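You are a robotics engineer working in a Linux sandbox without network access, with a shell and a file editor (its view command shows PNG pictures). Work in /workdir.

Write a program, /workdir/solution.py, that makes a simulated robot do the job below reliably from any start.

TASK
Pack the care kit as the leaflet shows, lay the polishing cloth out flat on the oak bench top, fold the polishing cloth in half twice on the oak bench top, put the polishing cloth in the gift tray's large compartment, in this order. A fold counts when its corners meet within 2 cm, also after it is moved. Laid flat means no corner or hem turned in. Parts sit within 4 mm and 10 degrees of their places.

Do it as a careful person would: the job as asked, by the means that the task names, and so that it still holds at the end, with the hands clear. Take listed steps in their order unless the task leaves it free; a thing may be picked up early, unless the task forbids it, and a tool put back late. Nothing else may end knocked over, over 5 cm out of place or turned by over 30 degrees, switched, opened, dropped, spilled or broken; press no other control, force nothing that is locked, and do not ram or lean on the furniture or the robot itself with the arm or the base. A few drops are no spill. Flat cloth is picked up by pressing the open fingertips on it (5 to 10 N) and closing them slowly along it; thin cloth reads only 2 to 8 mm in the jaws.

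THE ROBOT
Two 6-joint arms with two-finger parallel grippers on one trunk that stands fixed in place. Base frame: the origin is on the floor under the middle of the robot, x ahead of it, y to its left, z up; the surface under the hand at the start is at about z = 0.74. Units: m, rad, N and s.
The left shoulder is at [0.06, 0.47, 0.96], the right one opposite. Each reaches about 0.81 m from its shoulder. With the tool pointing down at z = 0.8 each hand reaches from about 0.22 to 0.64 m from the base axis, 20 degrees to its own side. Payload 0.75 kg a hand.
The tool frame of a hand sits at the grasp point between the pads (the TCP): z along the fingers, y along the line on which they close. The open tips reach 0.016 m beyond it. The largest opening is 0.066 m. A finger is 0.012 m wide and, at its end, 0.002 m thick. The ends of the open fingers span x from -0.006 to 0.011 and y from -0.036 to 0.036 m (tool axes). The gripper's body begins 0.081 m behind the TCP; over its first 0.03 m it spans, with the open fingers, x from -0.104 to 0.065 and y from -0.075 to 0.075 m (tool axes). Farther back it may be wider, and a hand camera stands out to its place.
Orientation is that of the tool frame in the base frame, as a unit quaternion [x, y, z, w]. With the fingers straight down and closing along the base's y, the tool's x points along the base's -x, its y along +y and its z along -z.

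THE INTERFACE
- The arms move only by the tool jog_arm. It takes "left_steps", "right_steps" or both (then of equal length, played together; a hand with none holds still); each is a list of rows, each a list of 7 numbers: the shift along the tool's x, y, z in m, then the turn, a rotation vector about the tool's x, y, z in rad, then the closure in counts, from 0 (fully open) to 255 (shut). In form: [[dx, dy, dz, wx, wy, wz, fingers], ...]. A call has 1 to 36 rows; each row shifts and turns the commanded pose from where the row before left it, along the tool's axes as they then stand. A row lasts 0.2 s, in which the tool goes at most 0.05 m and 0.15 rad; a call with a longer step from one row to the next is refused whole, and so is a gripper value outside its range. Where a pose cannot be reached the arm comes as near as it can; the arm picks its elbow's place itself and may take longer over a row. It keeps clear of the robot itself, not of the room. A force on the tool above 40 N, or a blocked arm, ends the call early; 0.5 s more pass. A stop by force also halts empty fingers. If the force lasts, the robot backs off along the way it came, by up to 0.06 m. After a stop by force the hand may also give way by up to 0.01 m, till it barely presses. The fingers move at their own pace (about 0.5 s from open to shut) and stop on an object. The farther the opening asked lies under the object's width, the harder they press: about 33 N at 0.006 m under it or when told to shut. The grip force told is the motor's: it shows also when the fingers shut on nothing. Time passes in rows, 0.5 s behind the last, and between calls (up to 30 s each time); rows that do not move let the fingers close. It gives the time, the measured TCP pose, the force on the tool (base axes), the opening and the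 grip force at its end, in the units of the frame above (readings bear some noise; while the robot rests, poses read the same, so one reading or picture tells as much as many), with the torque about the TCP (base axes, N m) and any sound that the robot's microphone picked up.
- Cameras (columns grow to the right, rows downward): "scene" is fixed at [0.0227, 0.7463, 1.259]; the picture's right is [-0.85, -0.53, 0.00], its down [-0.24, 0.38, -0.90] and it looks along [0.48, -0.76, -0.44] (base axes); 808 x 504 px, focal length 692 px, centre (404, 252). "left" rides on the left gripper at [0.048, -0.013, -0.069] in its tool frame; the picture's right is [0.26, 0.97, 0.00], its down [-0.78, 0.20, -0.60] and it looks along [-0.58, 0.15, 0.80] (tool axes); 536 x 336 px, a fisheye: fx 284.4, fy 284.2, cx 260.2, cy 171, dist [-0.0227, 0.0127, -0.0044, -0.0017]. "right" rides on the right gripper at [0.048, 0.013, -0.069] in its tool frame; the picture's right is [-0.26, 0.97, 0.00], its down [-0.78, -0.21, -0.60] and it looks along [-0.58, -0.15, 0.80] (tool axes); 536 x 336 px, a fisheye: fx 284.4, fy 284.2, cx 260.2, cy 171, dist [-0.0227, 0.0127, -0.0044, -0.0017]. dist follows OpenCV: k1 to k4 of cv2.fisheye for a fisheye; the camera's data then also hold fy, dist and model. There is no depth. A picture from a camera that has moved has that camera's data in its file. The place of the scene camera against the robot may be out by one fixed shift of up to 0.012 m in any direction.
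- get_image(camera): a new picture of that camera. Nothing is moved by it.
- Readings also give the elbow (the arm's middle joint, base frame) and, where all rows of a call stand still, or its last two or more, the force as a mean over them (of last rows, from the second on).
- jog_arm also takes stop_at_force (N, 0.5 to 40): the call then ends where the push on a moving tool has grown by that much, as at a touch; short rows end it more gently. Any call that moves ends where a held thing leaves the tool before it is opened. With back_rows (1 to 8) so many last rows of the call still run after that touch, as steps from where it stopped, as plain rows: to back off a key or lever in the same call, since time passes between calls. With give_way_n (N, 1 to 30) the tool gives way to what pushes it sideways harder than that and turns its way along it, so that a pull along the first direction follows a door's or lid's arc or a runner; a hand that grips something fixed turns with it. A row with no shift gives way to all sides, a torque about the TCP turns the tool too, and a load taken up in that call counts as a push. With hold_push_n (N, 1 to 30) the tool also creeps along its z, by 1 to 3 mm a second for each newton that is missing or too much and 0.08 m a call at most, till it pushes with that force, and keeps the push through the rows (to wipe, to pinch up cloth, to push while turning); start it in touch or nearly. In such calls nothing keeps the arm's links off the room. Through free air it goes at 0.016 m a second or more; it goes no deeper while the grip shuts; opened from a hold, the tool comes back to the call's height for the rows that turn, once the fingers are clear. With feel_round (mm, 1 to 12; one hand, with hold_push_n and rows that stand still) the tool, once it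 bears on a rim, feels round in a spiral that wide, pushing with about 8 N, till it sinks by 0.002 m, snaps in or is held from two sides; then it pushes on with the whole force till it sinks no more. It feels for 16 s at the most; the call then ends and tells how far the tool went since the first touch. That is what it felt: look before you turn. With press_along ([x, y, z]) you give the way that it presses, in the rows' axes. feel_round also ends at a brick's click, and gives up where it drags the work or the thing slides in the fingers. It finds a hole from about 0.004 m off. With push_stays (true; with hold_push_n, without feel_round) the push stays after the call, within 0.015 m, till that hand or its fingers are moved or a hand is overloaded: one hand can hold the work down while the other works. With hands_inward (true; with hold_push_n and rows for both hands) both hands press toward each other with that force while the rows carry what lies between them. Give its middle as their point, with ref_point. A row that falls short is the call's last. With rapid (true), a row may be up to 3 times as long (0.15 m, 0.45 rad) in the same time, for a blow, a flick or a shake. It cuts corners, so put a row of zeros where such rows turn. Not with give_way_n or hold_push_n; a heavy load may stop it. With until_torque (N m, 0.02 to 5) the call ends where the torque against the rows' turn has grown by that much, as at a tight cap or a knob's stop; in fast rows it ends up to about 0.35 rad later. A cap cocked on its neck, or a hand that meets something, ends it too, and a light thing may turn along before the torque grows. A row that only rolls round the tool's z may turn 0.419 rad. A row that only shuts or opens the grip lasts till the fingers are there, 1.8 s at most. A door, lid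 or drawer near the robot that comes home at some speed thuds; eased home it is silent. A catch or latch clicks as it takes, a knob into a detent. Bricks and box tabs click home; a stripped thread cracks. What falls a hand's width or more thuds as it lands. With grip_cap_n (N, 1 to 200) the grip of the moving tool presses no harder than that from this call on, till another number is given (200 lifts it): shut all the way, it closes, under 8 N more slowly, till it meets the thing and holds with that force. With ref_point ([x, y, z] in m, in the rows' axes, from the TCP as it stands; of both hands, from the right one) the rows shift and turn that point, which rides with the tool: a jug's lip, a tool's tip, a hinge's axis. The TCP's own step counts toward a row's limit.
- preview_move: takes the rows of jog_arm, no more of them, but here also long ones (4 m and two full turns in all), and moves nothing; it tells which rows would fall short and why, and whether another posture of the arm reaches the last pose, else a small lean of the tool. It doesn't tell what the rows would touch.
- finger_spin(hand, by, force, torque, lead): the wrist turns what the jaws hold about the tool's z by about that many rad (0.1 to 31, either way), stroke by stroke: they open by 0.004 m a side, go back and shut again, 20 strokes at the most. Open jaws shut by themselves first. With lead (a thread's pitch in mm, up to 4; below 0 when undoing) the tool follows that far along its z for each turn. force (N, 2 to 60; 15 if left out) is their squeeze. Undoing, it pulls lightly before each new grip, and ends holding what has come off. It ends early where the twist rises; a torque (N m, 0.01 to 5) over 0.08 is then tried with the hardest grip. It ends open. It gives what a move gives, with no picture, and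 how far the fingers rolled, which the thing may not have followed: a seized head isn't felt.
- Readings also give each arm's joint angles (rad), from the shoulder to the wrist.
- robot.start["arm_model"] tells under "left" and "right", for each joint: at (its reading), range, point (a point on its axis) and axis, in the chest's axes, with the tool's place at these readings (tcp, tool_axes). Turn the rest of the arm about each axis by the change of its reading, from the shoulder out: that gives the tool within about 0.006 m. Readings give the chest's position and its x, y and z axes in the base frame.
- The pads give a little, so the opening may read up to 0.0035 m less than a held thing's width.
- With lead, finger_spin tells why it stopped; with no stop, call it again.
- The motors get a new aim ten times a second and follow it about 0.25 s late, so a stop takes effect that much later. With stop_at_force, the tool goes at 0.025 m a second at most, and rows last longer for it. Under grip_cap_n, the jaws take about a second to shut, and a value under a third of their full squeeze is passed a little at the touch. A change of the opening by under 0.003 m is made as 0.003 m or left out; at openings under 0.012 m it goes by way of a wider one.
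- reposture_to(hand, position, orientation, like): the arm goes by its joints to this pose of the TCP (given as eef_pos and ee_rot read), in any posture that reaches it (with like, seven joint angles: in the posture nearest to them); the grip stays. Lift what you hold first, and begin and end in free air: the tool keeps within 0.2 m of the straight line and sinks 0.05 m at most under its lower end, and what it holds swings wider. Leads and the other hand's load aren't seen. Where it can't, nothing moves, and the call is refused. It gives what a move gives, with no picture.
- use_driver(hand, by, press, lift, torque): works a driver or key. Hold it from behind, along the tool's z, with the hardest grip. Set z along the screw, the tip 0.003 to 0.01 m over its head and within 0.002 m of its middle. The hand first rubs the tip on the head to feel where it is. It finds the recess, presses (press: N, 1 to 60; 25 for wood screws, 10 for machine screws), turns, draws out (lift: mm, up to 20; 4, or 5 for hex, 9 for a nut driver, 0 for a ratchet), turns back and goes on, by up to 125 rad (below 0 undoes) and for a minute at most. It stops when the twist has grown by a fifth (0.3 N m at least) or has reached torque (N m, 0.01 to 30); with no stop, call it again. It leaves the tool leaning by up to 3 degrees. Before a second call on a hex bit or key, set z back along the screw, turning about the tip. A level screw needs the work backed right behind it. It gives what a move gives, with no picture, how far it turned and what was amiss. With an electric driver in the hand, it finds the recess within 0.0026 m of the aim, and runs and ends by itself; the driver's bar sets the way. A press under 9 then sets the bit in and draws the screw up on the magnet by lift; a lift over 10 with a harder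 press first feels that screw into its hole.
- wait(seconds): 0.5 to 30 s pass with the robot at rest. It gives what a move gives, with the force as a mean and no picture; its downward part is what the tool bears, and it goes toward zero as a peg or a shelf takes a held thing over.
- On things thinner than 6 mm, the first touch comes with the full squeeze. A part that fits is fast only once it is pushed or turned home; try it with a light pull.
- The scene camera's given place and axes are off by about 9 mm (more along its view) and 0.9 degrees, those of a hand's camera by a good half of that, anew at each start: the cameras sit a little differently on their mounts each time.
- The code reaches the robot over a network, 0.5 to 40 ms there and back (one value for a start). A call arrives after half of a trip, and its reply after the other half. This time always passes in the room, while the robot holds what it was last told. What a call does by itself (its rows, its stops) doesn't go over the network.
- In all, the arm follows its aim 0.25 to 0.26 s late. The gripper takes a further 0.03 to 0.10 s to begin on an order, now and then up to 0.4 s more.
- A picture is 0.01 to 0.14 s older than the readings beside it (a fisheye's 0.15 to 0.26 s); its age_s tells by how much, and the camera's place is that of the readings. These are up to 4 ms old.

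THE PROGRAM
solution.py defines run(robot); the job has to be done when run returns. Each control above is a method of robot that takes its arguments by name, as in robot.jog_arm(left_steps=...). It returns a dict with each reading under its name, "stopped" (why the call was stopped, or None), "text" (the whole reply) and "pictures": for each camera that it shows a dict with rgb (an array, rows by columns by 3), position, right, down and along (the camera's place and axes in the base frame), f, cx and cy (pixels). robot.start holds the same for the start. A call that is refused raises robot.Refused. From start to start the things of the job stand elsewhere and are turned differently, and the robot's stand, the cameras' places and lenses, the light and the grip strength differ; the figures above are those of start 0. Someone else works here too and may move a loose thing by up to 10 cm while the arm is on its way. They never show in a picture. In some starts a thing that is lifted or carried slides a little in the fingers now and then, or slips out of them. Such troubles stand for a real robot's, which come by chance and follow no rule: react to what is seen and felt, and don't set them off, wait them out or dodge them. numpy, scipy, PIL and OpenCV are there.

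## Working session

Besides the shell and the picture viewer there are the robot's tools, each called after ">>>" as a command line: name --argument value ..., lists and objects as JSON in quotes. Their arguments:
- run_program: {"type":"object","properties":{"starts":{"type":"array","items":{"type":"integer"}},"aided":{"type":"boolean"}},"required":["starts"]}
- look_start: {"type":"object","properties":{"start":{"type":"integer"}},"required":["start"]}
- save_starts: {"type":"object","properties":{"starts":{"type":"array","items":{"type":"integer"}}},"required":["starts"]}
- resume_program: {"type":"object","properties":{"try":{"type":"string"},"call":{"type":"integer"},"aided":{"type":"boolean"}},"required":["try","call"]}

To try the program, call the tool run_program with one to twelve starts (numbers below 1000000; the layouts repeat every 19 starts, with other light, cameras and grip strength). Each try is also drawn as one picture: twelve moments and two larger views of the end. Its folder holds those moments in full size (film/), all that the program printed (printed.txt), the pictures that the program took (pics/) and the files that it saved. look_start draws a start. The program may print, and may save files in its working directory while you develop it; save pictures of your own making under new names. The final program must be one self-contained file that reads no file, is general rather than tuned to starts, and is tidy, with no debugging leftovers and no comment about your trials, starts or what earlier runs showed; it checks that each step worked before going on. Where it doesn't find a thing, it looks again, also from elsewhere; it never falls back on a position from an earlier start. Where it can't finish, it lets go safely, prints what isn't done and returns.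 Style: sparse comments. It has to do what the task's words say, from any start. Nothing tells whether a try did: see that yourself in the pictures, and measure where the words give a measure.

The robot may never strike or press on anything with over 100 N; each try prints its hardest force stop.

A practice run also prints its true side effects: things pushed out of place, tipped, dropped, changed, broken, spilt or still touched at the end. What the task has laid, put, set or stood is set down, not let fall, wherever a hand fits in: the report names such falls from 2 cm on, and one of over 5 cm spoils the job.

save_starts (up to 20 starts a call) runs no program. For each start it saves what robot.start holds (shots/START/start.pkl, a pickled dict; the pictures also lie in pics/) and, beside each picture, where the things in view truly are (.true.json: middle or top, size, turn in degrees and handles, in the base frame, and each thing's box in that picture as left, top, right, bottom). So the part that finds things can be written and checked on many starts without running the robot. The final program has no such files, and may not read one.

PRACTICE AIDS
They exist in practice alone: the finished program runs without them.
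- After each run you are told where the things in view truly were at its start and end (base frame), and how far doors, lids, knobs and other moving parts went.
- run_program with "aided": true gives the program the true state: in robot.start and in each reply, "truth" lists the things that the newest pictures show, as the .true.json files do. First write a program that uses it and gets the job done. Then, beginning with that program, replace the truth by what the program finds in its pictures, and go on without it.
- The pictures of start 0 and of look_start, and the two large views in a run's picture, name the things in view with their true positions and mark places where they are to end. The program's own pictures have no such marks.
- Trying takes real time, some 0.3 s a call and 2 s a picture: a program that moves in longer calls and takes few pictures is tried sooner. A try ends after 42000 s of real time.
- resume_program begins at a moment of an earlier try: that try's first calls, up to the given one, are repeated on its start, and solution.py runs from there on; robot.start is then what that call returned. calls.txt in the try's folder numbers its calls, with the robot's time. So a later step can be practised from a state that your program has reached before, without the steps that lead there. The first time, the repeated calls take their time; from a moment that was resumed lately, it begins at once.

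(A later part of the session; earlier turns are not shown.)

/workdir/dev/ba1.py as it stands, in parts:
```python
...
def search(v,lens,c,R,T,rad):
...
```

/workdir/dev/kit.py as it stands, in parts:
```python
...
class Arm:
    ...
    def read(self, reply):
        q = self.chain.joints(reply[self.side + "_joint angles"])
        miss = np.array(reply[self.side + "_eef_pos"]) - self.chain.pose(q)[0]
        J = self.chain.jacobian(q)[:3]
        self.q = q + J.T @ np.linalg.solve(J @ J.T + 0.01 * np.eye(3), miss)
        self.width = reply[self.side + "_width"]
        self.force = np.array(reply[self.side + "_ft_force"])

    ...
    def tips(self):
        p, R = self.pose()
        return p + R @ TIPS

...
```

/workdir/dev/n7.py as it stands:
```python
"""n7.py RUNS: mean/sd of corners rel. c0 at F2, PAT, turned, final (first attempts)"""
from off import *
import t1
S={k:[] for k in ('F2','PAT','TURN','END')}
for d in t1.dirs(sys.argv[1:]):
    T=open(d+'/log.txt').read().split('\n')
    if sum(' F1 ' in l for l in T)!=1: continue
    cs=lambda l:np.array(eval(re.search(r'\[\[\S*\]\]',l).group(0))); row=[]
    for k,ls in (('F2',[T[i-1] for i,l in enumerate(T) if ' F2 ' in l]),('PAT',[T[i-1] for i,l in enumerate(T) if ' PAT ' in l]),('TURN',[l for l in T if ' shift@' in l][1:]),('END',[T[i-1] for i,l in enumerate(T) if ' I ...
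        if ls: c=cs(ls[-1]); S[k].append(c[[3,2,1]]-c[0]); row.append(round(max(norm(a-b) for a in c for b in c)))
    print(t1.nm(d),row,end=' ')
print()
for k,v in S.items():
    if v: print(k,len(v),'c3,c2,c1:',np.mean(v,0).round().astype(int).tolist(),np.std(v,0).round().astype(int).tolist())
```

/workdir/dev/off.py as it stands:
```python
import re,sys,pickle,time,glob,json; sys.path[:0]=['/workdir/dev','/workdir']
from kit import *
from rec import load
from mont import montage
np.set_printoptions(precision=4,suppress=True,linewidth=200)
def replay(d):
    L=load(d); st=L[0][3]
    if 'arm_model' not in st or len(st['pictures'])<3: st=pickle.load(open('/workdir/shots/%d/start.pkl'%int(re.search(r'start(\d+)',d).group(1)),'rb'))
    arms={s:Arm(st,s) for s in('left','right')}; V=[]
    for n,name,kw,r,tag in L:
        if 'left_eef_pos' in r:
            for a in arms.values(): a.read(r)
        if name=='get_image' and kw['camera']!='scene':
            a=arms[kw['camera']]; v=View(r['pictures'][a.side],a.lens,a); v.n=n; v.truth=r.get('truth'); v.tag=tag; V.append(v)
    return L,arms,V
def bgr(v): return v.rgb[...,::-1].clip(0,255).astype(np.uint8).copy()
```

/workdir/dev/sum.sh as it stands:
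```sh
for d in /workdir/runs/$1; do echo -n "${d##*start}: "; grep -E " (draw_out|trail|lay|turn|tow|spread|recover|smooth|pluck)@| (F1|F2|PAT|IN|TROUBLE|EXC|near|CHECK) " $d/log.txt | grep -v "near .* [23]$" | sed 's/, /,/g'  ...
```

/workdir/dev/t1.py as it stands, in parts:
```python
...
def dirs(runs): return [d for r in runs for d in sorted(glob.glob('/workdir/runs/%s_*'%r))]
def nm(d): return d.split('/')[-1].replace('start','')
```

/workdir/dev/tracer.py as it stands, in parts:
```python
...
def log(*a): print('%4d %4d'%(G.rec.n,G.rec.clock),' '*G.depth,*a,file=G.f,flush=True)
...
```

```bash
cd /workdir/dev; python3 n7.py 213; sh sum.sh '213_*' | sed 's/{[0-9]*  PAT.*//' | cut -c1-420
```

```text
213_247 [7, 8, 7, 8] 213_248 [12, 13, 14, 12] 213_249 [9, 9, 8, 6] 213_250 [11, 11, 11, 8] 213_251 [12, 11, 10, 9] 213_252 [12, 11, 10, 11] 213_253 [13, 12, 13, 11] 213_254 [15, 15, 14, 11] 213_255 [24, 24, 25, 26] 213_256 [10, 11, 11, 8] 213_257 [9, 9, 10, 8] 213_258 [13, 12, 12, 13] 
F2 12 c3,c2,c1: [[0, 7, 3], [3, 4, 3], [2, 1, 8]] [[3, 2, 1], [6, 3, 1], [4, 2, 2]]
PAT 12 c3,c2,c1: [[0, 6, 2], [3, 3, 3], [2, 1, 7]] [[3, 1, 0], [6, 3, 1], [4, 2, 2]]
TURN 12 c3,c2,c1: [[6, 1, 2], [3, -2, 3], [0, -2, 7]] [[2, 3, 0], [3, 7, 1], [2, 4, 2]]
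END 12 c3,c2,c1: [[6, 0, 2], [3, 1, 4], [1, 0, 7]] [[1, 2, 0], [2, 8, 1], [2, 5, 2]]
247: draw_out30 u30 w00 lay00 w00 FLAT.00(356,t628) {383  F1 [[4,-1,-10],[0,1,-2]]} u51 {427  F2 [[-3,5,3],[4,4,4],[1,1,7]] 7 7} 
248: draw_out33 u33 w99 lay99 w00 FLAT.00(349,t585) {376  F1 [[-4,-8,-4],[-3,3,-1]]} u51 {420  F2 [[5,11,2],[2,4,3],[1,1,7]] 12 12} 
249: draw_out33 u34 w99 lay99 w00 FLAT.00(504,t788) {531  F1 [[-1,-4,-4],[-6,4,-3]]} u51 {575  F2 [[1,6,2],[4,7,3],[3,2,6]] 8 9} 
250: draw_out30 u31 u31 w99 lay99 smooth00 w99 FLAT.99(429,t696) {454  F1 [[5,0,-3],[-4,3,-6]]} u51 {498  F2 [[-5,6,2],[1,-1,3],[1,-2,7]] 10 11} 
251: {194  near left gem wash bottle 0} draw_out33 u34 w98 lay98 w99 FLAT.99(415,t663) {440  F1 [[0,-2,-8],[-5,1,-5]]} u51 {484  F2 [[1,7,3],[2,5,6],[2,4,11]] 7 12} 
252: draw_out32 u33 w00 lay00 w00 FLAT.00(355,t591) {382  F1 [[3,0,-6],[-3,2,-8]]} u51 {426  F2 [[-2,6,3],[3,3,4],[4,2,11]] 7 12} 
253: draw_out29 u30 w95 lay95 smooth99 smooth99 w98 FLAT.98(386,t663) {411  F1 [[6,-2,-2],[-6,1,-6]]} u50 {455  F2 [[-4,7,3],[-1,2,4],[-1,0,13]] 8 13} 
254: draw_out34 u33 w99 lay99 w00 FLAT.00(341,t563) {368  F1 [[-2,-2,-6],[-6,0,-2]]} u51 {412  F2 [[9,4,2],[0,5,2],[14,3,5]] 14 15} 
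255: draw_out33 u34 w00 lay00 w99 FLAT.99(369,t654) {394  F1 [[1,-1,-8],[-5,-1,-3]]} u51 {438  F2 [[20,13,0],[-1,6,5],[7,1,11]] 24 24} 
256: draw_out34 u34 w99 lay99 w00 FLAT.00(336,t573) {361  F1 [[-1,-5,-7],[-5,2,-2]]} u51 {405  F2 [[2,8,2],[1,2,3],[-1,-1,6]] 9 10} 
257: draw_out33 u33 w99 lay99 w00 FLAT.00(409,t710) {436  F1 [[-3,-2,-4],[-9,3,-7]]} u51 {480  F2 [[0,5,2],[1,3,4],[-1,0,9]] 5 9} 
258: draw_out35 u36 w00 lay00 w00 smooth00 w00 FLAT.00(362,t605) {389  F1 [[-7,-4,-5],[-9,3,-2]]} u52 {404  near left tray 1} {433  F2 [[6,7,2],[-6,3,5],[-2,6,7]] 13 13} 
```

```bash
cd /workdir; ls; ls src; wc -l dev/kit.py dev/final_173.py
```

```text
__pycache__
build.py
crop.py
dev
last.sh
mont.py
pics
runs
shots
solution.py
src
start0
tmp
__pycache__
a_geom.py
b_view.py
c_arm.py
d_rig.py
e_tray.py
f_survey.py
g_bench.py
h_parts.py
i_packer.py
k_outline.py
l_folder.py
m_folds.py
n_job.py
  2580 dev/kit.py
  2552 dev/final_173.py
  5132 total
```

```bash
cd /workdir; grep -n "def second_fold" -A150 dev/kit.py | head -260
```

```text
2428:    def second_fold(self, outline, slack):
2429-        """Turns the strip's near end over onto its far one, which the lift draws into the reach of both hands."""
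2430-        outline = self.shift(outline, self.spot(0.475 - self.origin[0], 0.153), self.out)
2431-        rig, helper, main, before, (ahead, out) = self.rig, self.helper, self.main, copy.copy(outline), self.axes(outline)
2432-        corner, hem = before.corner(ahead, out), unit(before.corner(ahead, -out) - before.corner(ahead, out))
2433-        self.take_end(outline, slack)
2434-        goals = {helper: corner + (0.031 + min(0.093, norm(main.tips() - helper.tips()))) * hem, main: corner + 0.031 * hem}
2435-
2436-        def facing(arm, share):
2437-            def curve(*values):
2438-                return np.interp(share, (0.1, 0.3, 0.5, 1), values)
2439-            if arm is main:
2440-                R = downward(bearing(-out), curve(0.7, 0.3, 0, -0.7), bearing(ahead))
2441-                return rot(np.cross(UP, out) * curve(0.2, 0.15, 0.3, 0.3)) @ R
2442-            R = downward(0, curve(0.9, 0.75, 0.55, 0.55), bearing(self.out))
2443-            return rz(-0.3 * self.side * share) @ R @ rz(self.side * min(1.9, 2.5 * share))
2444-
2445-        def taut(arm, share):
2446-            # A slack hem would run a pleat into the fold, and a taut one would jerk the corners as it is let go.
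2447-            return goals[arm] + (arm is helper) * np.interp(share, (0.7, 0.9), (0.012, 0)) * hem
2448-
2449-        def raised(arm, far, height, share):
2450-            top = taut(arm, share) + (max(self.front + 0.062, 0.29) - goals[arm][0]) * ahead
2451-            return self.over(arm, arm.tips() + far * (top - arm.tips()), height, facing(arm, share))
2452-
2453-        def swung(arm, back, height, share, miss=0):
2454-            return self.over(arm, moved(taut(arm, share) - back * ahead) + miss, height, facing(arm, share))
2455-        rig.move({arm: [raised(arm, *mark) for mark in ((0.2, 0.053, 0.1), (0.7, 0.12, 0.3), (1, 0.175, 0.5))] for arm in goals}, 0.1, still=2)
2456-        for marks in (((0.145, 0.113, 0.52), (0.113, 0.08, 0.68)), ((0.08, 0.055, 0.79), (0.048, 0.042, 0.89))):
2457-            moved = before.slide([rig.look(arm) for arm in goals], ahead, 0.07, 0.23)
2458-            rig.move({arm: [swung(arm, *mark) for mark in marks] for arm in goals}, 0.1, still=2)
2459-        miss = cloth_tip(rig.look(main), moved(corner), unit(moved(corner) - moved(corner - ahead - out))) - moved(corner)
2460-        rig.move({arm: [swung(arm, 0.028, 0.034, 0.94, miss + 0.007 * out), swung(arm, 0.02, 0.017, 1, miss)] for arm in goals}, 0.06, still=1)
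2461-        rig.play({arm: self.rows(arm, [((p + (arm is main) * R[:, 1] * np.sign(R[2, 1]) * w / 2, R), w) for w in (0.009, 0.018)])
2462-                  for arm in goals for p, R in [arm.aim()]}, trust=0)
2463-        rig.move({arm: [(p + far * (1 if arm is main else 0.3) * ahead + rise * UP, R)
2464-                        for far, rise in ((0.015, 0.004), (0.032, 0.012), (0.036, 0.06))]
2465-                  for arm in goals for p, R in [arm.aim()]}, 0.01)
2466-        self.last_seen, self.tail = moved(before.centre + 0.07 * ahead), unit(ahead + out)
2467-
2468-    def stow(self, outline):
2469-        """Turns the packet's last fold toward the tray, and draws it by that fold into the large compartment."""
2470-        find_tray(self.rig, self.tray, self.main)
2471-        if not self.floor(outline.centre - 0.04 * self.out):
2472-            outline = self.shift(outline, self.spot(0.125, 0.235), self.out - self.AHEAD, 0.04)
2473-        arm, (ahead, out) = self.helper if self.floor(outline.centre - 0.04 * self.out) else self.main, self.axes(outline)
2474-        self.take_fold(arm, outline, lambda: outline.centre - 0.07 * out - 0.005 * ahead, out)
2475-        middle, inward = at(self.tray.world([-0.04, 0, 0]), 0), -rz(self.tray.yaw) @ self.out
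2476-        start, first, last = at(arm.tips(), 0), arm.aim()[1], downward(self.tray.yaw + 0.1 * self.side)
2477-        self.last_seen = middle = middle + (start - outline.centre) @ ahead * heading(self.tray.yaw)
2478-        marks = [(start + 0.02 * inward, 0.04, 0.2)] + [
2479-            (middle + far * inward, height, share) for far, height, share in ((-0.14, 0.065, 0.6), (-0.06, 0.065, 1), (0.018, 0.05, 1))
2480-            if far > (start - middle) @ inward + 0.02] + [(middle + 0.045 * inward, 0.016, 1)]
2481-        self.rig.move({arm: [self.over(arm, place, height, blend(first, last, t)) for place, height, t in marks]}, 0.1, trust=1)
2482-        self.let_go(arm, opening=0.03, rise=0.09)
2483-
2484-    def pat(self, outline):
2485-        """Pats down the loose corners of the packet."""
2486-        arm, floor, edges = self.main, self.floor(outline.centre), [way * np.sign(way @ self.tail) for way in self.axes(outline)]
2487-        corner, way = outline.corner(*edges), unit(sum(edges))
2488-        R = self.stance(arm, [corner - 0.016 * way], sorted([bearing(way), bearing(-way)], key=abs), 0.006, 0.4, 3 * floor)
2489-        self.hover(arm, corner - 0.026 * way, R, 0.006)
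2490-        self.rig.move({arm: [tip_pose(corner - 0.026 * way, floor + 0.035, R)]}, 0.08, trust=1, still=1)
2491-        self.rig.move({arm: [tip_pose(corner - inset * way, floor + height, R) for inset, height in ((0.018, 0.017), (0.016, 0.003))]},
2492-                      0.04, trust=0, still=10)
2493-        self.lift(arm)
2494-
2495-    def finish(self):
2496-        """Looks at the cloth after each step and does what its shape calls for; an uneven fold is opened out again."""
2497-        attempts, touches, even, self.last_seen = 0, [], True, self.see_basket().place
2498-        for _ in range(16):
2499-            try:
2500-                outline, slack = attempts and self.see(0.25), 0.002 * (attempts - 1)
2501-                if outline and outline.folded(2, slack + 0.012) and self.floor(outline.centre):
2502-                    if self.tray.compartment_gap(outline.hem(outline.centre, self.out)) < -0.005 and len(touches) < 2:
2503-                        touches.append(self.stow)
2504-                    elif self.pat not in touches:
2505-                        touches.append(self.pat)
2506-                    elif self.tray.compartment_gap(outline.points) > -0.02:
2507-                        return
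2508-                    else:
2509-                        break
2510-                    touches[-1](outline)
2511-                elif outline and outline.folded(2, slack):
2512-                    with contextlib.suppress(Trouble):
2513-                        self.pat(outline)
2514-                    self.stow(outline)
2515-                elif outline and outline.folded(1, slack) and even:
2516-                    self.second_fold(outline, slack)
2517-                else:
2518-                    attempts, touches, even = attempts + 1, [], True
2519-                    self.first_fold(self.spread(self.foldable, shake_out=attempts > 1 and outline.share < 0.4))
2520-            except Trouble as trouble:
2521-                even = not isinstance(trouble, Uneven)
2522-                self.recover()
2523-                if self.rig.clock > self.deadline:
2524-                    raise
2525-        raise Trouble("the cloth does not lie evenly folded in the compartment")
2526-
2527-
2528-class Job:
2529-    """The steps of the task."""
2530-
2531-    def __init__(self, rig):
2532-        self.rig, self.folder = rig, None
2533-        self.tray, views = survey(rig)
2534-        self.bench = Bench(views, self.tray)
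2535-        rig.room.update(self.bench.solids)
2536-        self.basket = self.find_basket(views)
2537-        rig.room["basket"] = self.basket.solids()
2538-        self.side = 1 if self.basket.place[1] > self.tray.place[1] else -1
2539-        self.packer = Packer(rig, self.tray, self.bench, rig.right if self.side > 0 else rig.left)
2540-        self.packer.review(views)
2541-
2542-    def find_basket(self, views):
2543-        for ahead in (0.38, 0.32, 0.35):
2544-            cloth = Outline(views[-12:], BENCH_Z + 0.02)
2545-            basket = Basket.find(views, cloth.centre) if cloth.share >= 0.04 else None
2546-            if basket:
2547-                return basket
2548-            views = sweep(self.rig, ahead)
2549-        raise Trouble("the basket with the cloth was not found")
2550-
2551-    def fold(self):
2552-        self.folder = Folder(self.rig, self.tray, self.bench, self.basket, self.side)
2553-        self.folder.finish()
2554-
2555-    def tidy(self):
2556-        self.folder.move_basket(self.basket)
2557-
2558-    def clear_hands(self):
2559-        with contextlib.suppress(Exception):
2560-            self.packer.free_hand()
2561-            if self.folder:
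2562-                self.folder.recover()
2563-        for arm in self.rig.arms:
2564-            with contextlib.suppress(Trouble):
2565-                self.rig.park(arm)
2566-
2567-
2568-def run(robot):
2569-    try:
2570-        job = Job(Rig(robot))
2571-    except Exception as error:
2572-        print("Nothing is done:", error)
2573-        return
2574-    for name, step in (("packing the care kit", job.packer.pack), ("folding the cloth and putting it in the tray", job.fold),
2575-                       ("putting the basket back", job.tidy), ("the last check of the care kit", job.packer.pack)):
2576-        try:
2577-            step()
2578-        except Exception as error:
```

```bash
cd /workdir/dev; ls ../runs | tail -14; cat ev.py; echo ----; cat sum.sh; echo ----; cat n7.py; echo; grep -n -i "take_end\|second_fold\|pat\|stow\|LEN\|F2" ../runs/213_start255/printed.txt | head -40
```

```text
211_start242
212_start244
213_start247
213_start248
213_start249
213_start250
213_start251
213_start252
213_start253
213_start254
213_start255
213_start256
213_start257
213_start258
"""ev.py cols scale RUN starts(a,b) 'pattern:offs[:which]' ... : pictures relative to the last picture before a log line"""
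from off import *
import re
ims=[];lab=[]
for k in sys.argv[4].split(','):
    d='/workdir/runs/%s_start%s'%(sys.argv[3],k); P=[(n,r['pictures']) for n,name,kw,r,tag in load(d) if name=='get_image']
    for spec in sys.argv[5:]:
        pat,offs,*w=spec.split(':'); N=[int(l.split()[0]) for l in open(d+'/log.txt') if re.search(pat,l)]
        if not N: continue
        i=max(i for i,(n,_) in enumerate(P) if n<=N[int(w[0]) if w else -1])
        for o in map(int,offs.split(',')):
            n,ps=P[min(i+o,len(P)-1)]
            for c,p in ps.items():
                im=p['rgb'][...,::-1]; im=cv2.resize(im[60:250,430:733],(536,336)) if c=='scene' else im
                ims.append((255*(im/255)**.75).astype(np.uint8)); lab.append('%s:%d'%(k,n))
montage(ims,'/workdir/tmp/m.png',int(sys.argv[1]),float(sys.argv[2]),lab)
----
for d in /workdir/runs/$1; do echo -n "${d##*start}: "; grep -E " (draw_out|trail|lay|turn|tow|spread|recover|smooth|pluck)@| (F1|F2|PAT|IN|TROUBLE|EXC|near|CHECK) " $d/log.txt | grep -v "near .* [23]$" | sed 's/, /,/g' | awk '/RAISED/{sub(/@.*/,"",$3); printf "!%s ",$3; next} /spread@/{printf "FLAT%s(%s,t%s) ",substr($NF,2),$1,$2; next} /@/{sub(/@.*/,"",$3); printf "%s%s ",($3=="turn"?"u":$3=="tow"?"w":$3),substr($NF,3); next} {$2=""; printf "{%s} ",substr($0,1,75)}'; echo; done
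----
"""n7.py RUNS: mean/sd of corners rel. c0 at F2, PAT, turned, final (first attempts)"""
from off import *
import t1
S={k:[] for k in ('F2','PAT','TURN','END')}
for d in t1.dirs(sys.argv[1:]):
    T=open(d+'/log.txt').read().split('\n')
    if sum(' F1 ' in l for l in T)!=1: continue
    cs=lambda l:np.array(eval(re.search(r'\[\[\S*\]\]',l).group(0))); row=[]
    for k,ls in (('F2',[T[i-1] for i,l in enumerate(T) if ' F2 ' in l]),('PAT',[T[i-1] for i,l in enumerate(T) if ' PAT ' in l]),('TURN',[l for l in T if ' shift@' in l][1:]),('END',[T[i-1] for i,l in enumerate(T) if ' IN ' in l])):
        if ls: c=cs(ls[-1]); S[k].append(c[[3,2,1]]-c[0]); row.append(round(max(norm(a-b) for a in c for b in c)))
    print(t1.nm(d),row,end=' ')
print()
for k,v in S.items():
    if v: print(k,len(v),'c3,c2,c1:',np.mean(v,0).round().astype(int).tolist(),np.std(v,0).round().astype(int).tolist())
```

```bash
cd /workdir/dev; sh sum.sh '213_start255'; grep -n -A30 " take_end@" ../runs/213_start255/log.txt | cut -c1-220 | head -60; python3 n7.py 213; python3 ev.py 4 0.7 213 255 'take_end@:0,1,2,3,4,5,6,7'
```

```text
255: draw_out33 u34 w00 lay00 w99 FLAT.99(369,t654) {394  F1 [[1,-1,-8],[-5,-1,-3]]} u51 {438  F2 [[20,13,0],[-1,6,5],[7,1,11]] 24 24} {443  PAT [[22,9,0],[-1,6,2],[8,0,3]] 24 24} u27 {472  IN [[6,-24,0],[6,2,2],[-2,-13,3]] 26 26} {482  IN [[7,-24,0],[-2,-14,2],[6,2,2]] 26 26} recover28 recover28 recover28 
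108: 418  758    take_end@405   w3.6/2.5 [[594,-234,1],[321,-228,12],[324,-229,13],[592,-232,9]] 0.46
109- 428  773    release [407, -90, 19] [399, -174, 18] [[414,-207,1],[415,-202,31],[415,-201,24],[413,-202,5]] 0.23
110- 431  784   second_fold@394   w18.4/17.6 [[415,-206,1],[422,-205,12],[435,-193,1],[414,-200,6]] 0.26
111- 438  797   see@431  share 0.24 c[368, -134] short 109  w18.4/65.9 [[415,-206,1],[422,-205,12],[435,-193,1],[414,-200,6]] 0.26
112- 438  797   F2 [[20, 13, 0], [-1, 6, 5], [7, 1, 11]] 24 24
113- 438  797   size [145, 147] 0.24 
114- 442  806   pat@438   w18.4/5.4 [[415,-207,1],[423,-207,4],[437,-198,1],[414,-201,3]] 0.26
115- 443  806   PAT [[22, 9, 0], [-1, 6, 2], [8, 0, 3]] 24 24
116- 452  825     turn@447   w18.4/65.9 [[312,-308,1],[309,-316,4],[321,-331,1],[317,-307,2]] 0.27
117- 458  833     see@452  share 0.26 c[385, -256] short 109  w18.4/65.9 [[312,-308,1],[309,-316,4],[321,-331,1],[317,-307,2]] 0.27
118- 458  833    shift@447  share 0.26 c[385, -256] short 109  w18.4/65.9 [[312,-308,1],[309,-316,4],[321,-331,1],[317,-307,2]] 0.27
119- 463  841    take_fold@458 right  w18.4/3.2 [[312,-308,1],[309,-315,4],[321,-330,1],[317,-307,3]] 0.27
120- 466  849   stow@443   w18.4/30.2 [[326,13,6],[324,0,9],[332,-11,6],[332,15,8]] 0.28
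121- 472  860   see@466  share 0.28 c[399, 62] short 103  w18.4/65.9 [[326,13,6],[324,0,9],[332,-11,6],[332,15,8]] 0.28
122- 472  860   IN [[6, -24, 0], [6, 2, 2], [-2, -13, 3]] 26 26
123- 472  860   size [151, 157] 0.28 gap 8
124- 476  870   pat@472   w18.4/6.1 [[325,13,6],[323,-1,8],[332,-11,6],[331,15,8]] 0.28
125- 482  879   see@476  share 0.28 c[397, 62] short 101  w18.4/65.9 [[325,13,6],[323,-1,8],[332,-11,6],[331,15,8]] 0.28
126- 482  879   IN [[7, -24, 0], [-2, -14, 2], [6, 2, 2]] 26 26
127- 482  879   size [149, 157] 0.28 gap 10
128- 482  879  finish@242   w18.4/65.9 [[325,13,6],[323,-1,8],[332,-11,6],[331,15,8]] 0.28
129- 482  879  recover@482   w18.4/65.9 [[325,13,6],[323,-1,8],[332,-11,6],[331,15,8]] 0.28
130- 487  891   see_basket@483  [719, -477] -0 w18.4/65.9 [[325,13,6],[323,-1,8],[332,-11,6],[331,15,8]] 0.28
131- 497  909   see_basket@493  [628, -460] 11 w18.4/65.5 [[325,13,6],[323,-1,8],[332,-11,6],[331,15,8]] 0.28
132- 497  909  move_basket@483   w18.4/65.5 [[325,13,6],[323,-1,8],[332,-11,6],[331,15,8]] 0.28
133- 497  909  recover@497   w18.4/65.5 [[325,13,6],[323,-1,8],[332,-11,6],[331,15,8]] 0.28
134- 502  918     kit buf [0, 0, 1] 0.85 pol [1, 0, 1] 0.50 gem [-2, -1, 2] 0.63 sil [-1, 0, 2] 0.66 rou [-1, 1, 2] 0.58
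135- 502  918  pack@498   w65.9/65.5 T[519, 177, 37] t0
136- 502  918  recover@502   w65.9/65.5 [[325,13,6],[323,-1,8],[332,-11,6],[331,15,8]] 0.28
137- 503  921  END
213_247 [7, 8, 7, 8] 213_248 [12, 13, 14, 12] 213_249 [9, 9, 8, 6] 213_250 [11, 11, 11, 8] 213_251 [12, 11, 10, 9] 213_252 [12, 11, 10, 11] 213_253 [13, 12, 13, 11] 213_254 [15, 15, 14, 11] 213_255 [24, 24, 25, 26] 213_256 [10, 11, 11, 8] 213_257 [9, 9, 10, 8] 213_258 [13, 12, 12, 13] 
F2 12 c3,c2,c1: [[0, 7, 3], [3, 4, 3], [2, 1, 8]] [[3, 2, 1], [6, 3, 1], [4, 2, 2]]
PAT 12 c3,c2,c1: [[0, 6, 2], [3, 3, 3], [2, 1, 7]] [[3, 1, 0], [6, 3, 1], [4, 2, 2]]
TURN 12 c3,c2,c1: [[6, 1, 2], [3, -2, 3], [0, -2, 7]] [[2, 3, 0], [3, 7, 1], [2, 4, 2]]
END 12 c3,c2,c1: [[6, 0, 2], [3, 1, 4], [1, 0, 7]] [[1, 2, 0], [2, 8, 1], [2, 5, 2]]
```

View /workdir/tmp/m.png

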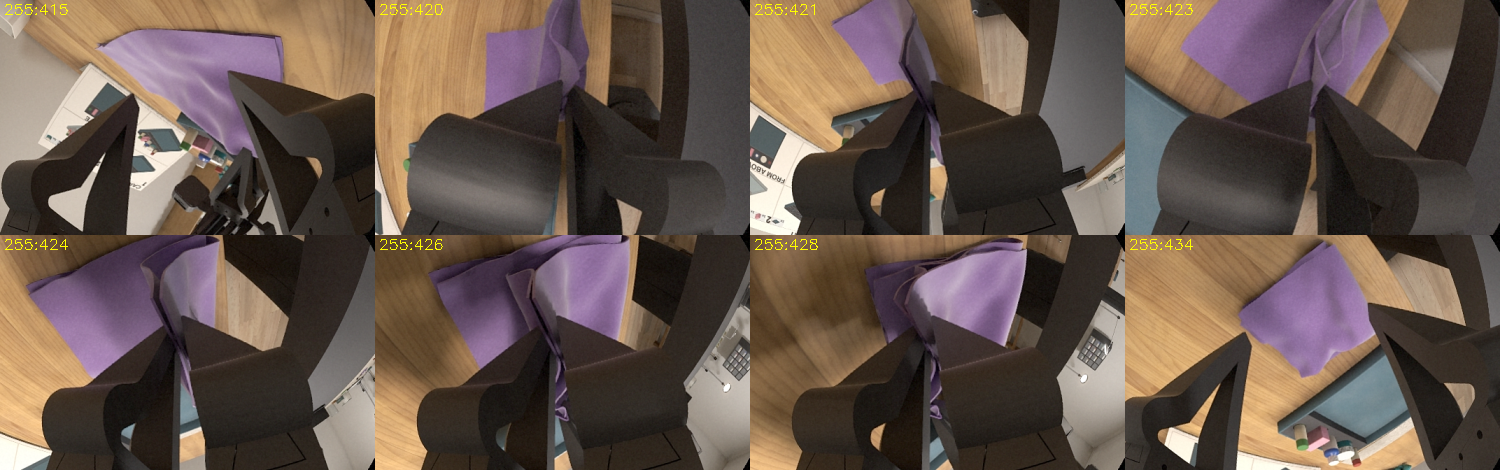

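```bash
cd /workdir/dev; cat > n23.py <<'EOF'
from off import *
import t1
for d in t1.dirs(sys.argv[1:]):
    T=open(d+'/log.txt').read().split('\n')
    cs=lambda l:np.array(eval(re.search(r'\[\[\S*\]\]',l).group(0)))
    for i,l in enumerate(T):
        if ' release ' in l and 'second_fold@' in T[i+1]:
            a,b=cs(l),cs(T[i+1]); tips=[np.array(eval(x)) for x in re.findall(r'\[-?\d+, -?\d+, -?\d+\]',l)]
            print(t1.nm(d),l.split()[0],'tip',(tips[1]-a[0]).tolist(),'c1',(a[1]-a[0]).tolist(),'->',(b[1]-b[0]).tolist(),' c2',(a[2]-a[0]).tolist(),'->',(b[2]-b[0]).tolist())
EOF
python3 n23.py 201 202 213; cat x_rel.py; cat x_sw.py; cat x_v.py
```

```text
201_213 409 tip [-21, 38, 15] c1 [-6, 5, 26] -> [1, 4, 7]  c2 [-2, 9, 23] -> [4, 9, 2]
201_224 432 tip [-11, 38, 14] c1 [-5, 2, 21] -> [-4, 1, 12]  c2 [-3, 4, 18] -> [-5, 2, 4]
201_225 406 tip [-16, 34, 16] c1 [-1, 6, 28] -> [3, -3, 7]  c2 [0, 7, 19] -> [1, -1, 2]
201_226 456 tip [-15, 31, 17] c1 [-8, 5, 29] -> [-6, -2, 6]  c2 [-9, 3, 21] -> [-5, -1, 4]
201_227 428 tip [-19, 36, 15] c1 [-7, 2, 26] -> [-7, -2, 12]  c2 [-8, 1, 15] -> [-9, -2, 2]
201_228 408 tip [-16, 35, 15] c1 [-9, -1, 25] -> [-8, -6, 7]  c2 [-6, -1, 22] -> [-4, -6, 4]
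201_229 390 tip [-22, 34, 15] c1 [-6, 3, 29] -> [-6, -4, 10]  c2 [-7, 1, 19] -> [-6, -3, 4]
201_230 451 tip [-15, 33, 15] c1 [-10, -1, 22] -> [-8, -5, 10]  c2 [-5, 0, 11] -> [-7, -3, 5]
201_231 421 tip [-16, 32, 16] c1 [-8, 2, 30] -> [1, -1, 8]  c2 [-2, 1, 22] -> [3, -4, 4]
201_232 410 tip [-21, 39, 15] c1 [-6, 3, 26] -> [-1, 1, 6]  c2 [-4, 2, 20] -> [0, 4, 3]
201_233 465 tip [-18, 30, 15] c1 [-8, 2, 32] -> [-7, -5, 11]  c2 [-7, 3, 16] -> [-10, -2, 3]
201_234 421 tip [-19, 34, 15] c1 [-8, 3, 27] -> [-3, 0, 12]  c2 [-8, 2, 15] -> [-6, 0, 3]
202_235 419 tip [-14, 36, 16] c1 [0, 8, 26] -> [1, 0, 6]  c2 [-1, 6, 17] -> [2, 3, 4]
202_236 573 tip [-40, 9, 15] c1 [-38, -20, 18] -> [-37, -17, 16]  c2 [-21, -17, 23] -> [-20, -19, 3]
202_237 456 tip [-23, 38, 16] c1 [-5, 10, 26] -> [-2, 3, 9]  c2 [-2, 10, 15] -> [-2, 6, 5]
202_238 420 tip [-10, 35, 15] c1 [4, 5, 27] -> [7, -2, 9]  c2 [6, 4, 19] -> [8, -2, 5]
202_239 406 tip [-20, 33, 15] c1 [-3, 3, 30] -> [0, -1, 10]  c2 [-6, 0, 21] -> [-2, -4, 4]
202_240 453 tip [-11, 37, 16] c1 [-2, 10, 25] -> [4, 8, 7]  c2 [0, 9, 12] -> [4, 10, 2]
202_241 521 tip [-16, 32, 14] c1 [-1, 5, 28] -> [-1, 0, 3]  c2 [-1, 4, 16] -> [-8, -2, 1]
202_242 420 tip [-12, 39, 16] c1 [0, 6, 29] -> [1, 0, 5]  c2 [0, 6, 17] -> [-1, 1, 3]
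202_244 410 tip [-25, 30, 16] c1 [-11, 3, 27] -> [-8, -1, 11]  c2 [-10, 2, 16] -> [-12, -2, 2]
202_245 433 tip [-5, 36, 14] c1 [-1, 5, 26] -> [-1, 1, 7]  c2 [-3, 6, 16] -> [-4, 2, 4]
202_246 423 tip [-34, 31, 16] c1 [-23, -4, 25] -> [-18, 2, 7]  c2 [-17, -2, 21] -> [-8, 1, 5]
213_247 417 tip [-7, 39, 16] c1 [-1, 7, 27] -> [1, 1, 7]  c2 [1, 8, 24] -> [4, 4, 4]
213_248 410 tip [-18, 36, 15] c1 [-2, 5, 26] -> [1, 1, 7]  c2 [-1, 3, 17] -> [2, 4, 3]
213_249 565 tip [-16, 35, 17] c1 [-1, 5, 27] -> [3, 2, 6]  c2 [-1, 5, 16] -> [4, 7, 3]
213_250 488 tip [-14, 33, 16] c1 [0, 6, 29] -> [1, -2, 7]  c2 [-1, 3, 23] -> [1, -1, 3]
213_251 474 tip [-23, 39, 17] c1 [-4, 9, 29] -> [2, 4, 11]  c2 [-3, 8, 21] -> [2, 5, 6]
213_252 416 tip [-13, 33, 14] c1 [2, 9, 27] -> [4, 2, 11]  c2 [2, 6, 18] -> [3, 3, 4]
213_253 445 tip [-16, 37, 16] c1 [-1, 5, 28] -> [-1, 0, 13]  c2 [2, 7, 20] -> [-1, 2, 4]
213_254 402 tip [-7, 40, 17] c1 [4, 10, 30] -> [14, 3, 5]  c2 [4, 10, 19] -> [9, 4, 2]
213_255 428 tip [-15, 33, 17] c1 [1, 5, 30] -> [7, 1, 11]  c2 [1, 6, 23] -> [20, 13, 0]
213_256 395 tip [-22, 36, 15] c1 [-3, 5, 26] -> [-1, -1, 6]  c2 [-2, 5, 14] -> [1, 2, 3]
213_257 470 tip [-14, 32, 15] c1 [-1, 6, 25] -> [-1, 0, 9]  c2 [0, 6, 17] -> [1, 3, 4]
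213_258 423 tip [-25, 32, 16] c1 [-8, 5, 32] -> [-2, 6, 7]  c2 [-13, 3, 22] -> [-6, 3, 5]
def c3(f):
    f.rig.look(f.main); c=np.array(truth('polishing cloth')['own_corners'])+G.off-[0,0,.74]
    log('REL tips',mm(f.main.tips()-[0,0,.74]-c[0]),'c0',mm(c[0]),'c3',mm(c[3]-c[0]),'c2',mm(c[2]-c[0]),'c1',mm(c[1]-c[0]),'max',mm(max(norm(a-b) for a in c for b in c)))
@guarded
def run(robot):
    V=variant(); d='%s_start%d'%(V[0],start_no()); T=open('/workdir/runs/%s/log.txt'%d).read().split('\n')
    N=[int(l.split()[0]) for l,m in zip(T,T[1:]) if ' release [' in l and 'second_fold@' in m][0]
    n=max(k for k in (int(re.search(r'state(\d+)',p).group(1)) for p in glob.glob('/workdir/runs/%s/state*.pkl'%d)) if k<N)
    f=resume(robot,d,n,N)['f']; f=getattr(f,'folder',f); G.ctx['f']=f; G.ctx.pop('after',None); rig,main,helper=f.rig,f.main,f.helper; Rig.play=_play
    cache='/workdir/tmp/prev_%s.pkl'%d
    if not os.path.exists(cache):
        from rec import load
        pickle.dump([x[3] for x in load('/workdir/runs/'+d) if x[1]=='jog_arm' and x[0]<N][-2],open(cache,'wb'))
    prev=pickle.load(open(cache,'rb'))
    for a in rig.arms:
        a.lead=np.clip(10*(a.q-a.chain.joints(prev[a.side+'_joint angles'])),-a.LAG,a.LAG); a.command=a.chain.pose(a.q+a.lead)
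    ahead,out,goals=heading(0),f.out,[helper,main]
    def opn(arms=goals,ws=(0.009,0.018)):
        rig.play({arm: f.rows(arm, [((p + (arm is main) * R[:, 1] * np.sign(R[2, 1]) * w / 2, R), w) for w in ws]) for arm in arms for p, R in [arm.aim()]}, trust=0)
    def back(arms=goals,path=((0.015,0.004),(0.032,0.012),(0.036,0.06)),speed=.05):
        rig.move({arm: [(p + (m[0]*ahead+(m[2] if len(m)>2 else 0)*out if arm is main else 0.3*m[0]*ahead) + m[1] * UP, R) for m in path] for arm in arms for p, R in [arm.aim()]}, speed)
    f.last_seen,f.tail=at(main.tips(),0)-.05*ahead-.04*out,unit(ahead+out); C=lambda:c3(f)
    C()
    for st in V[1:]: exec(st,dict(globals(),**locals()))
    C(); f.pat(f.see(.25)); C()
import inspect as _i,textwrap
def patch(name,*pairs):
    src=textwrap.dedent(re.search(r'\n    def %s\(.*?\n(?=\n    def |\n\n)'%name,open(kit.__file__).read(),re.S).group(0))
    for a,b in zip(pairs[::2],pairs[1::2]): assert a in src,a; src=src.replace(a,b)
    ns={}; exec(src,kit.__dict__,ns); setattr(Folder,name,ns[name]); trace(Folder,name)
class Replay:
    """serves recorded replies up to the resumed call, then the robot"""
    def __init__(s,robot,L): s.r,s.L,s.start,s.Refused=robot,L,robot.start,robot.Refused
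    def __getattr__(s,name):
        def call(**kw):
            if s.L: x=s.L.pop(0); assert x[1]==name,(x[0],x[1],name); return x[3]
            return getattr(s.r,name)(**kw)
        return call
@guarded
def run(robot):
    V=variant(); d='%s_start%d'%(V[0],start_no()); T=open('/workdir/runs/%s/log.txt'%d).read().split('\n')
    N=[int(l.split()[0]) for l in T if 'take_end@' in l][0]
    n=max(k for k in (int(re.search(r'state(\d+)',p).group(1)) for p in glob.glob('/workdir/runs/%s/state*.pkl'%d)) if k<N)
    cache='/workdir/tmp/rep_%s.pkl'%d
    if not os.path.exists(cache):
        from rec import load
        pickle.dump([x for x in load('/workdir/runs/'+d) if n<x[0]<=N],open(cache,'wb'))
    f=resume(Replay(robot,pickle.load(open(cache,'rb'))),d,n)['f']; f=getattr(f,'folder',f); G.ctx['f']=f
    for st in V[1:]: exec(st,globals(),locals())
    f.second_fold(f.see(.25),0.01); G.ctx['after']='F2'; o=f.see(.25); a,out=f.axes(o)
    log('LEN',*[mm((o.hem(o.centre+s*out,a)-o.hem(o.centre+s*out,-a))@a) for s in (.05,-.05)]); f.pat(o)
def steps(f):
    mv=f.rig.move
    def move(paths,*a,**k):
        if len(paths)<2: return mv(paths,*a,**k)
        for i in range(len(paths[f.main])):
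            mv({x:p[i:i+1] for x,p in paths.items()},*a,**k); t=G.rec.tag; G.rec.tag='step'; pic('right','left','scene'); G.rec.tag=t
    f.rig.move=move; import tracer; tracer.save=lambda:0
def arc(*P,more=()):
    P=[(-x/1000,z/1000) for x,z in P]
    patch('second_fold','0.145, 0.113','%g,%g'%P[0],'0.113, 0.08,','%g,%g,'%P[1],'0.08, 0.055','%g,%g'%P[2],'0.048, 0.042','%g,%g'%P[3],'0.03, 0.034','%g,%g'%P[4],'0.023, 0.017','%g,%g'%P[5],*more)
def fine(f,n=2):
    mv=f.rig.move
    def move(paths,*a,**k):
        if len(paths)<2: return mv(paths,*a,**k)
        for i in range(len(paths[f.main])):
            S={x:x.aim() for x in paths}
            for t in np.arange(1,n+1)/n:
                mv({x:[(S[x][0]+t*(p[i][0]-S[x][0]),blend(S[x][1],p[i][1],t))] for x,p in paths.items()},*a,**k); g=G.rec.tag; G.rec.tag='step'; pic('right','left'); G.rec.tag=g
                c=np.array(truth('polishing cloth')['own_corners'])+G.off-[0,0,.74]
                log('REL R',mm(f.main.tips()-[0,0,.74]-c[0]),'L',mm(f.helper.tips()-[0,0,.74]-c[0]),'c0',mm(c[0]),'c3',mm(c[3]-c[0]),'c2',mm(c[2]-c[0]),'c1',mm(c[1]-c[0]))
    f.rig.move=move; import tracer; tracer.save=lambda:0
kit.log,kit.mm=log,mm
def stay(gain=1,dz=0,speed=.1,more=()):
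    patch('second_fold','rig.move({arm: [swung(arm, *mark) for mark in marks] for arm in goals}, 0.1, still=2)',
      'miss=(marks[0][0]>.1)*%g*((main.tips()-moved(goals[main]-.145*ahead))@out)*out; log("LEN turn %%.2f"%%bearing(moved(ahead)-moved(0*ahead)),mm(miss)); rig.move({arm: [swung(arm, *mark, miss) for mark in marks] for arm in goals}, %g, still=2)'%(gain,speed),
      'far * (top - arm.tips()), height,','far * (top - arm.tips()), height+(arm is helper)*far*%g,'%dz,*more)
def low(x=-.01,h=.12,more=(),**k):
    stay(more=('max(self.front + 0.062, 0.29)','max(self.front,.23)+%g'%x,'(0.7, 0.12, 0.3), (1, 0.175, 0.5)','(0.7, %g, 0.3), (1, %g, 0.45)'%(.8*h,h),*more),**k)
def wide(w=.012,more=(),f=None,**k):
    (f or stay)(more=('            top = goals[arm] + ('[4:],'        top = goals[arm] + (arm is helper)*%g*hem + ('%w,'moved(goals[arm] - back * ahead)','moved(goals[arm] - back * ahead+(arm is helper)*np.interp(share,(.7,.9),(%g,0))*hem)'%w,*more),**k)
import inspect as _i,textwrap
def patch(name,*pairs):
    src=textwrap.dedent(re.search(r'\n    def %s\(.*?\n(?=\n    def |\n\n)'%name,open(kit.__file__).read(),re.S).group(0))
    for a,b in zip(pairs[::2],pairs[1::2]): assert a in src,a; src=src.replace(a,b)
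    ns={}; exec(src,kit.__dict__,ns); setattr(Folder,name,ns[name]); trace(Folder,name)
@guarded
def run(robot):
    V=variant(); f=at_state(robot,V[0]); G.ctx['f']=f
    for st in V[1:]: exec(st,globals(),locals())
    f.second_fold(f.see(.25),0.01); G.ctx['after']='F2'; f.pat(f.see(.25))
def spy(f,marks=(3,5,6,9,11,13,16)):
    _p=f.press
    def press(arm,steps,force):
        del f.press; rig=f.rig; t=at(arm.tips(),.745)
        for d,tw,sl in itertools.product((.16,.2,.24),(.3,.5,.7),(1.1,.95,.8)):
            q=viewpoint(rig,f.main,t,d,tw,sl,tw,(-0.33,-0.12,0.94))
            if q is not None and rig.route(f.main,q,OPEN) is not None: log('spy',d,tw,sl); rig.go(f.main,q,OPEN,alone=False,still=1); break
        def rep():
            rig.look(f.main); R=arm.pose()[1]; log('SPY',mm(arm.tips()-R[:,1]*np.sign(R[2,1])*arm.width/2-[0,0,.74]),mm(arm.width),arm.force.round(),cloth())
        rep()
        for a,b in zip((0,)+marks,marks): _p(arm,steps[a:b],force); rep()
        raise SystemError('spied')
    f.press=press; import tracer; tracer.save=lambda:0
```

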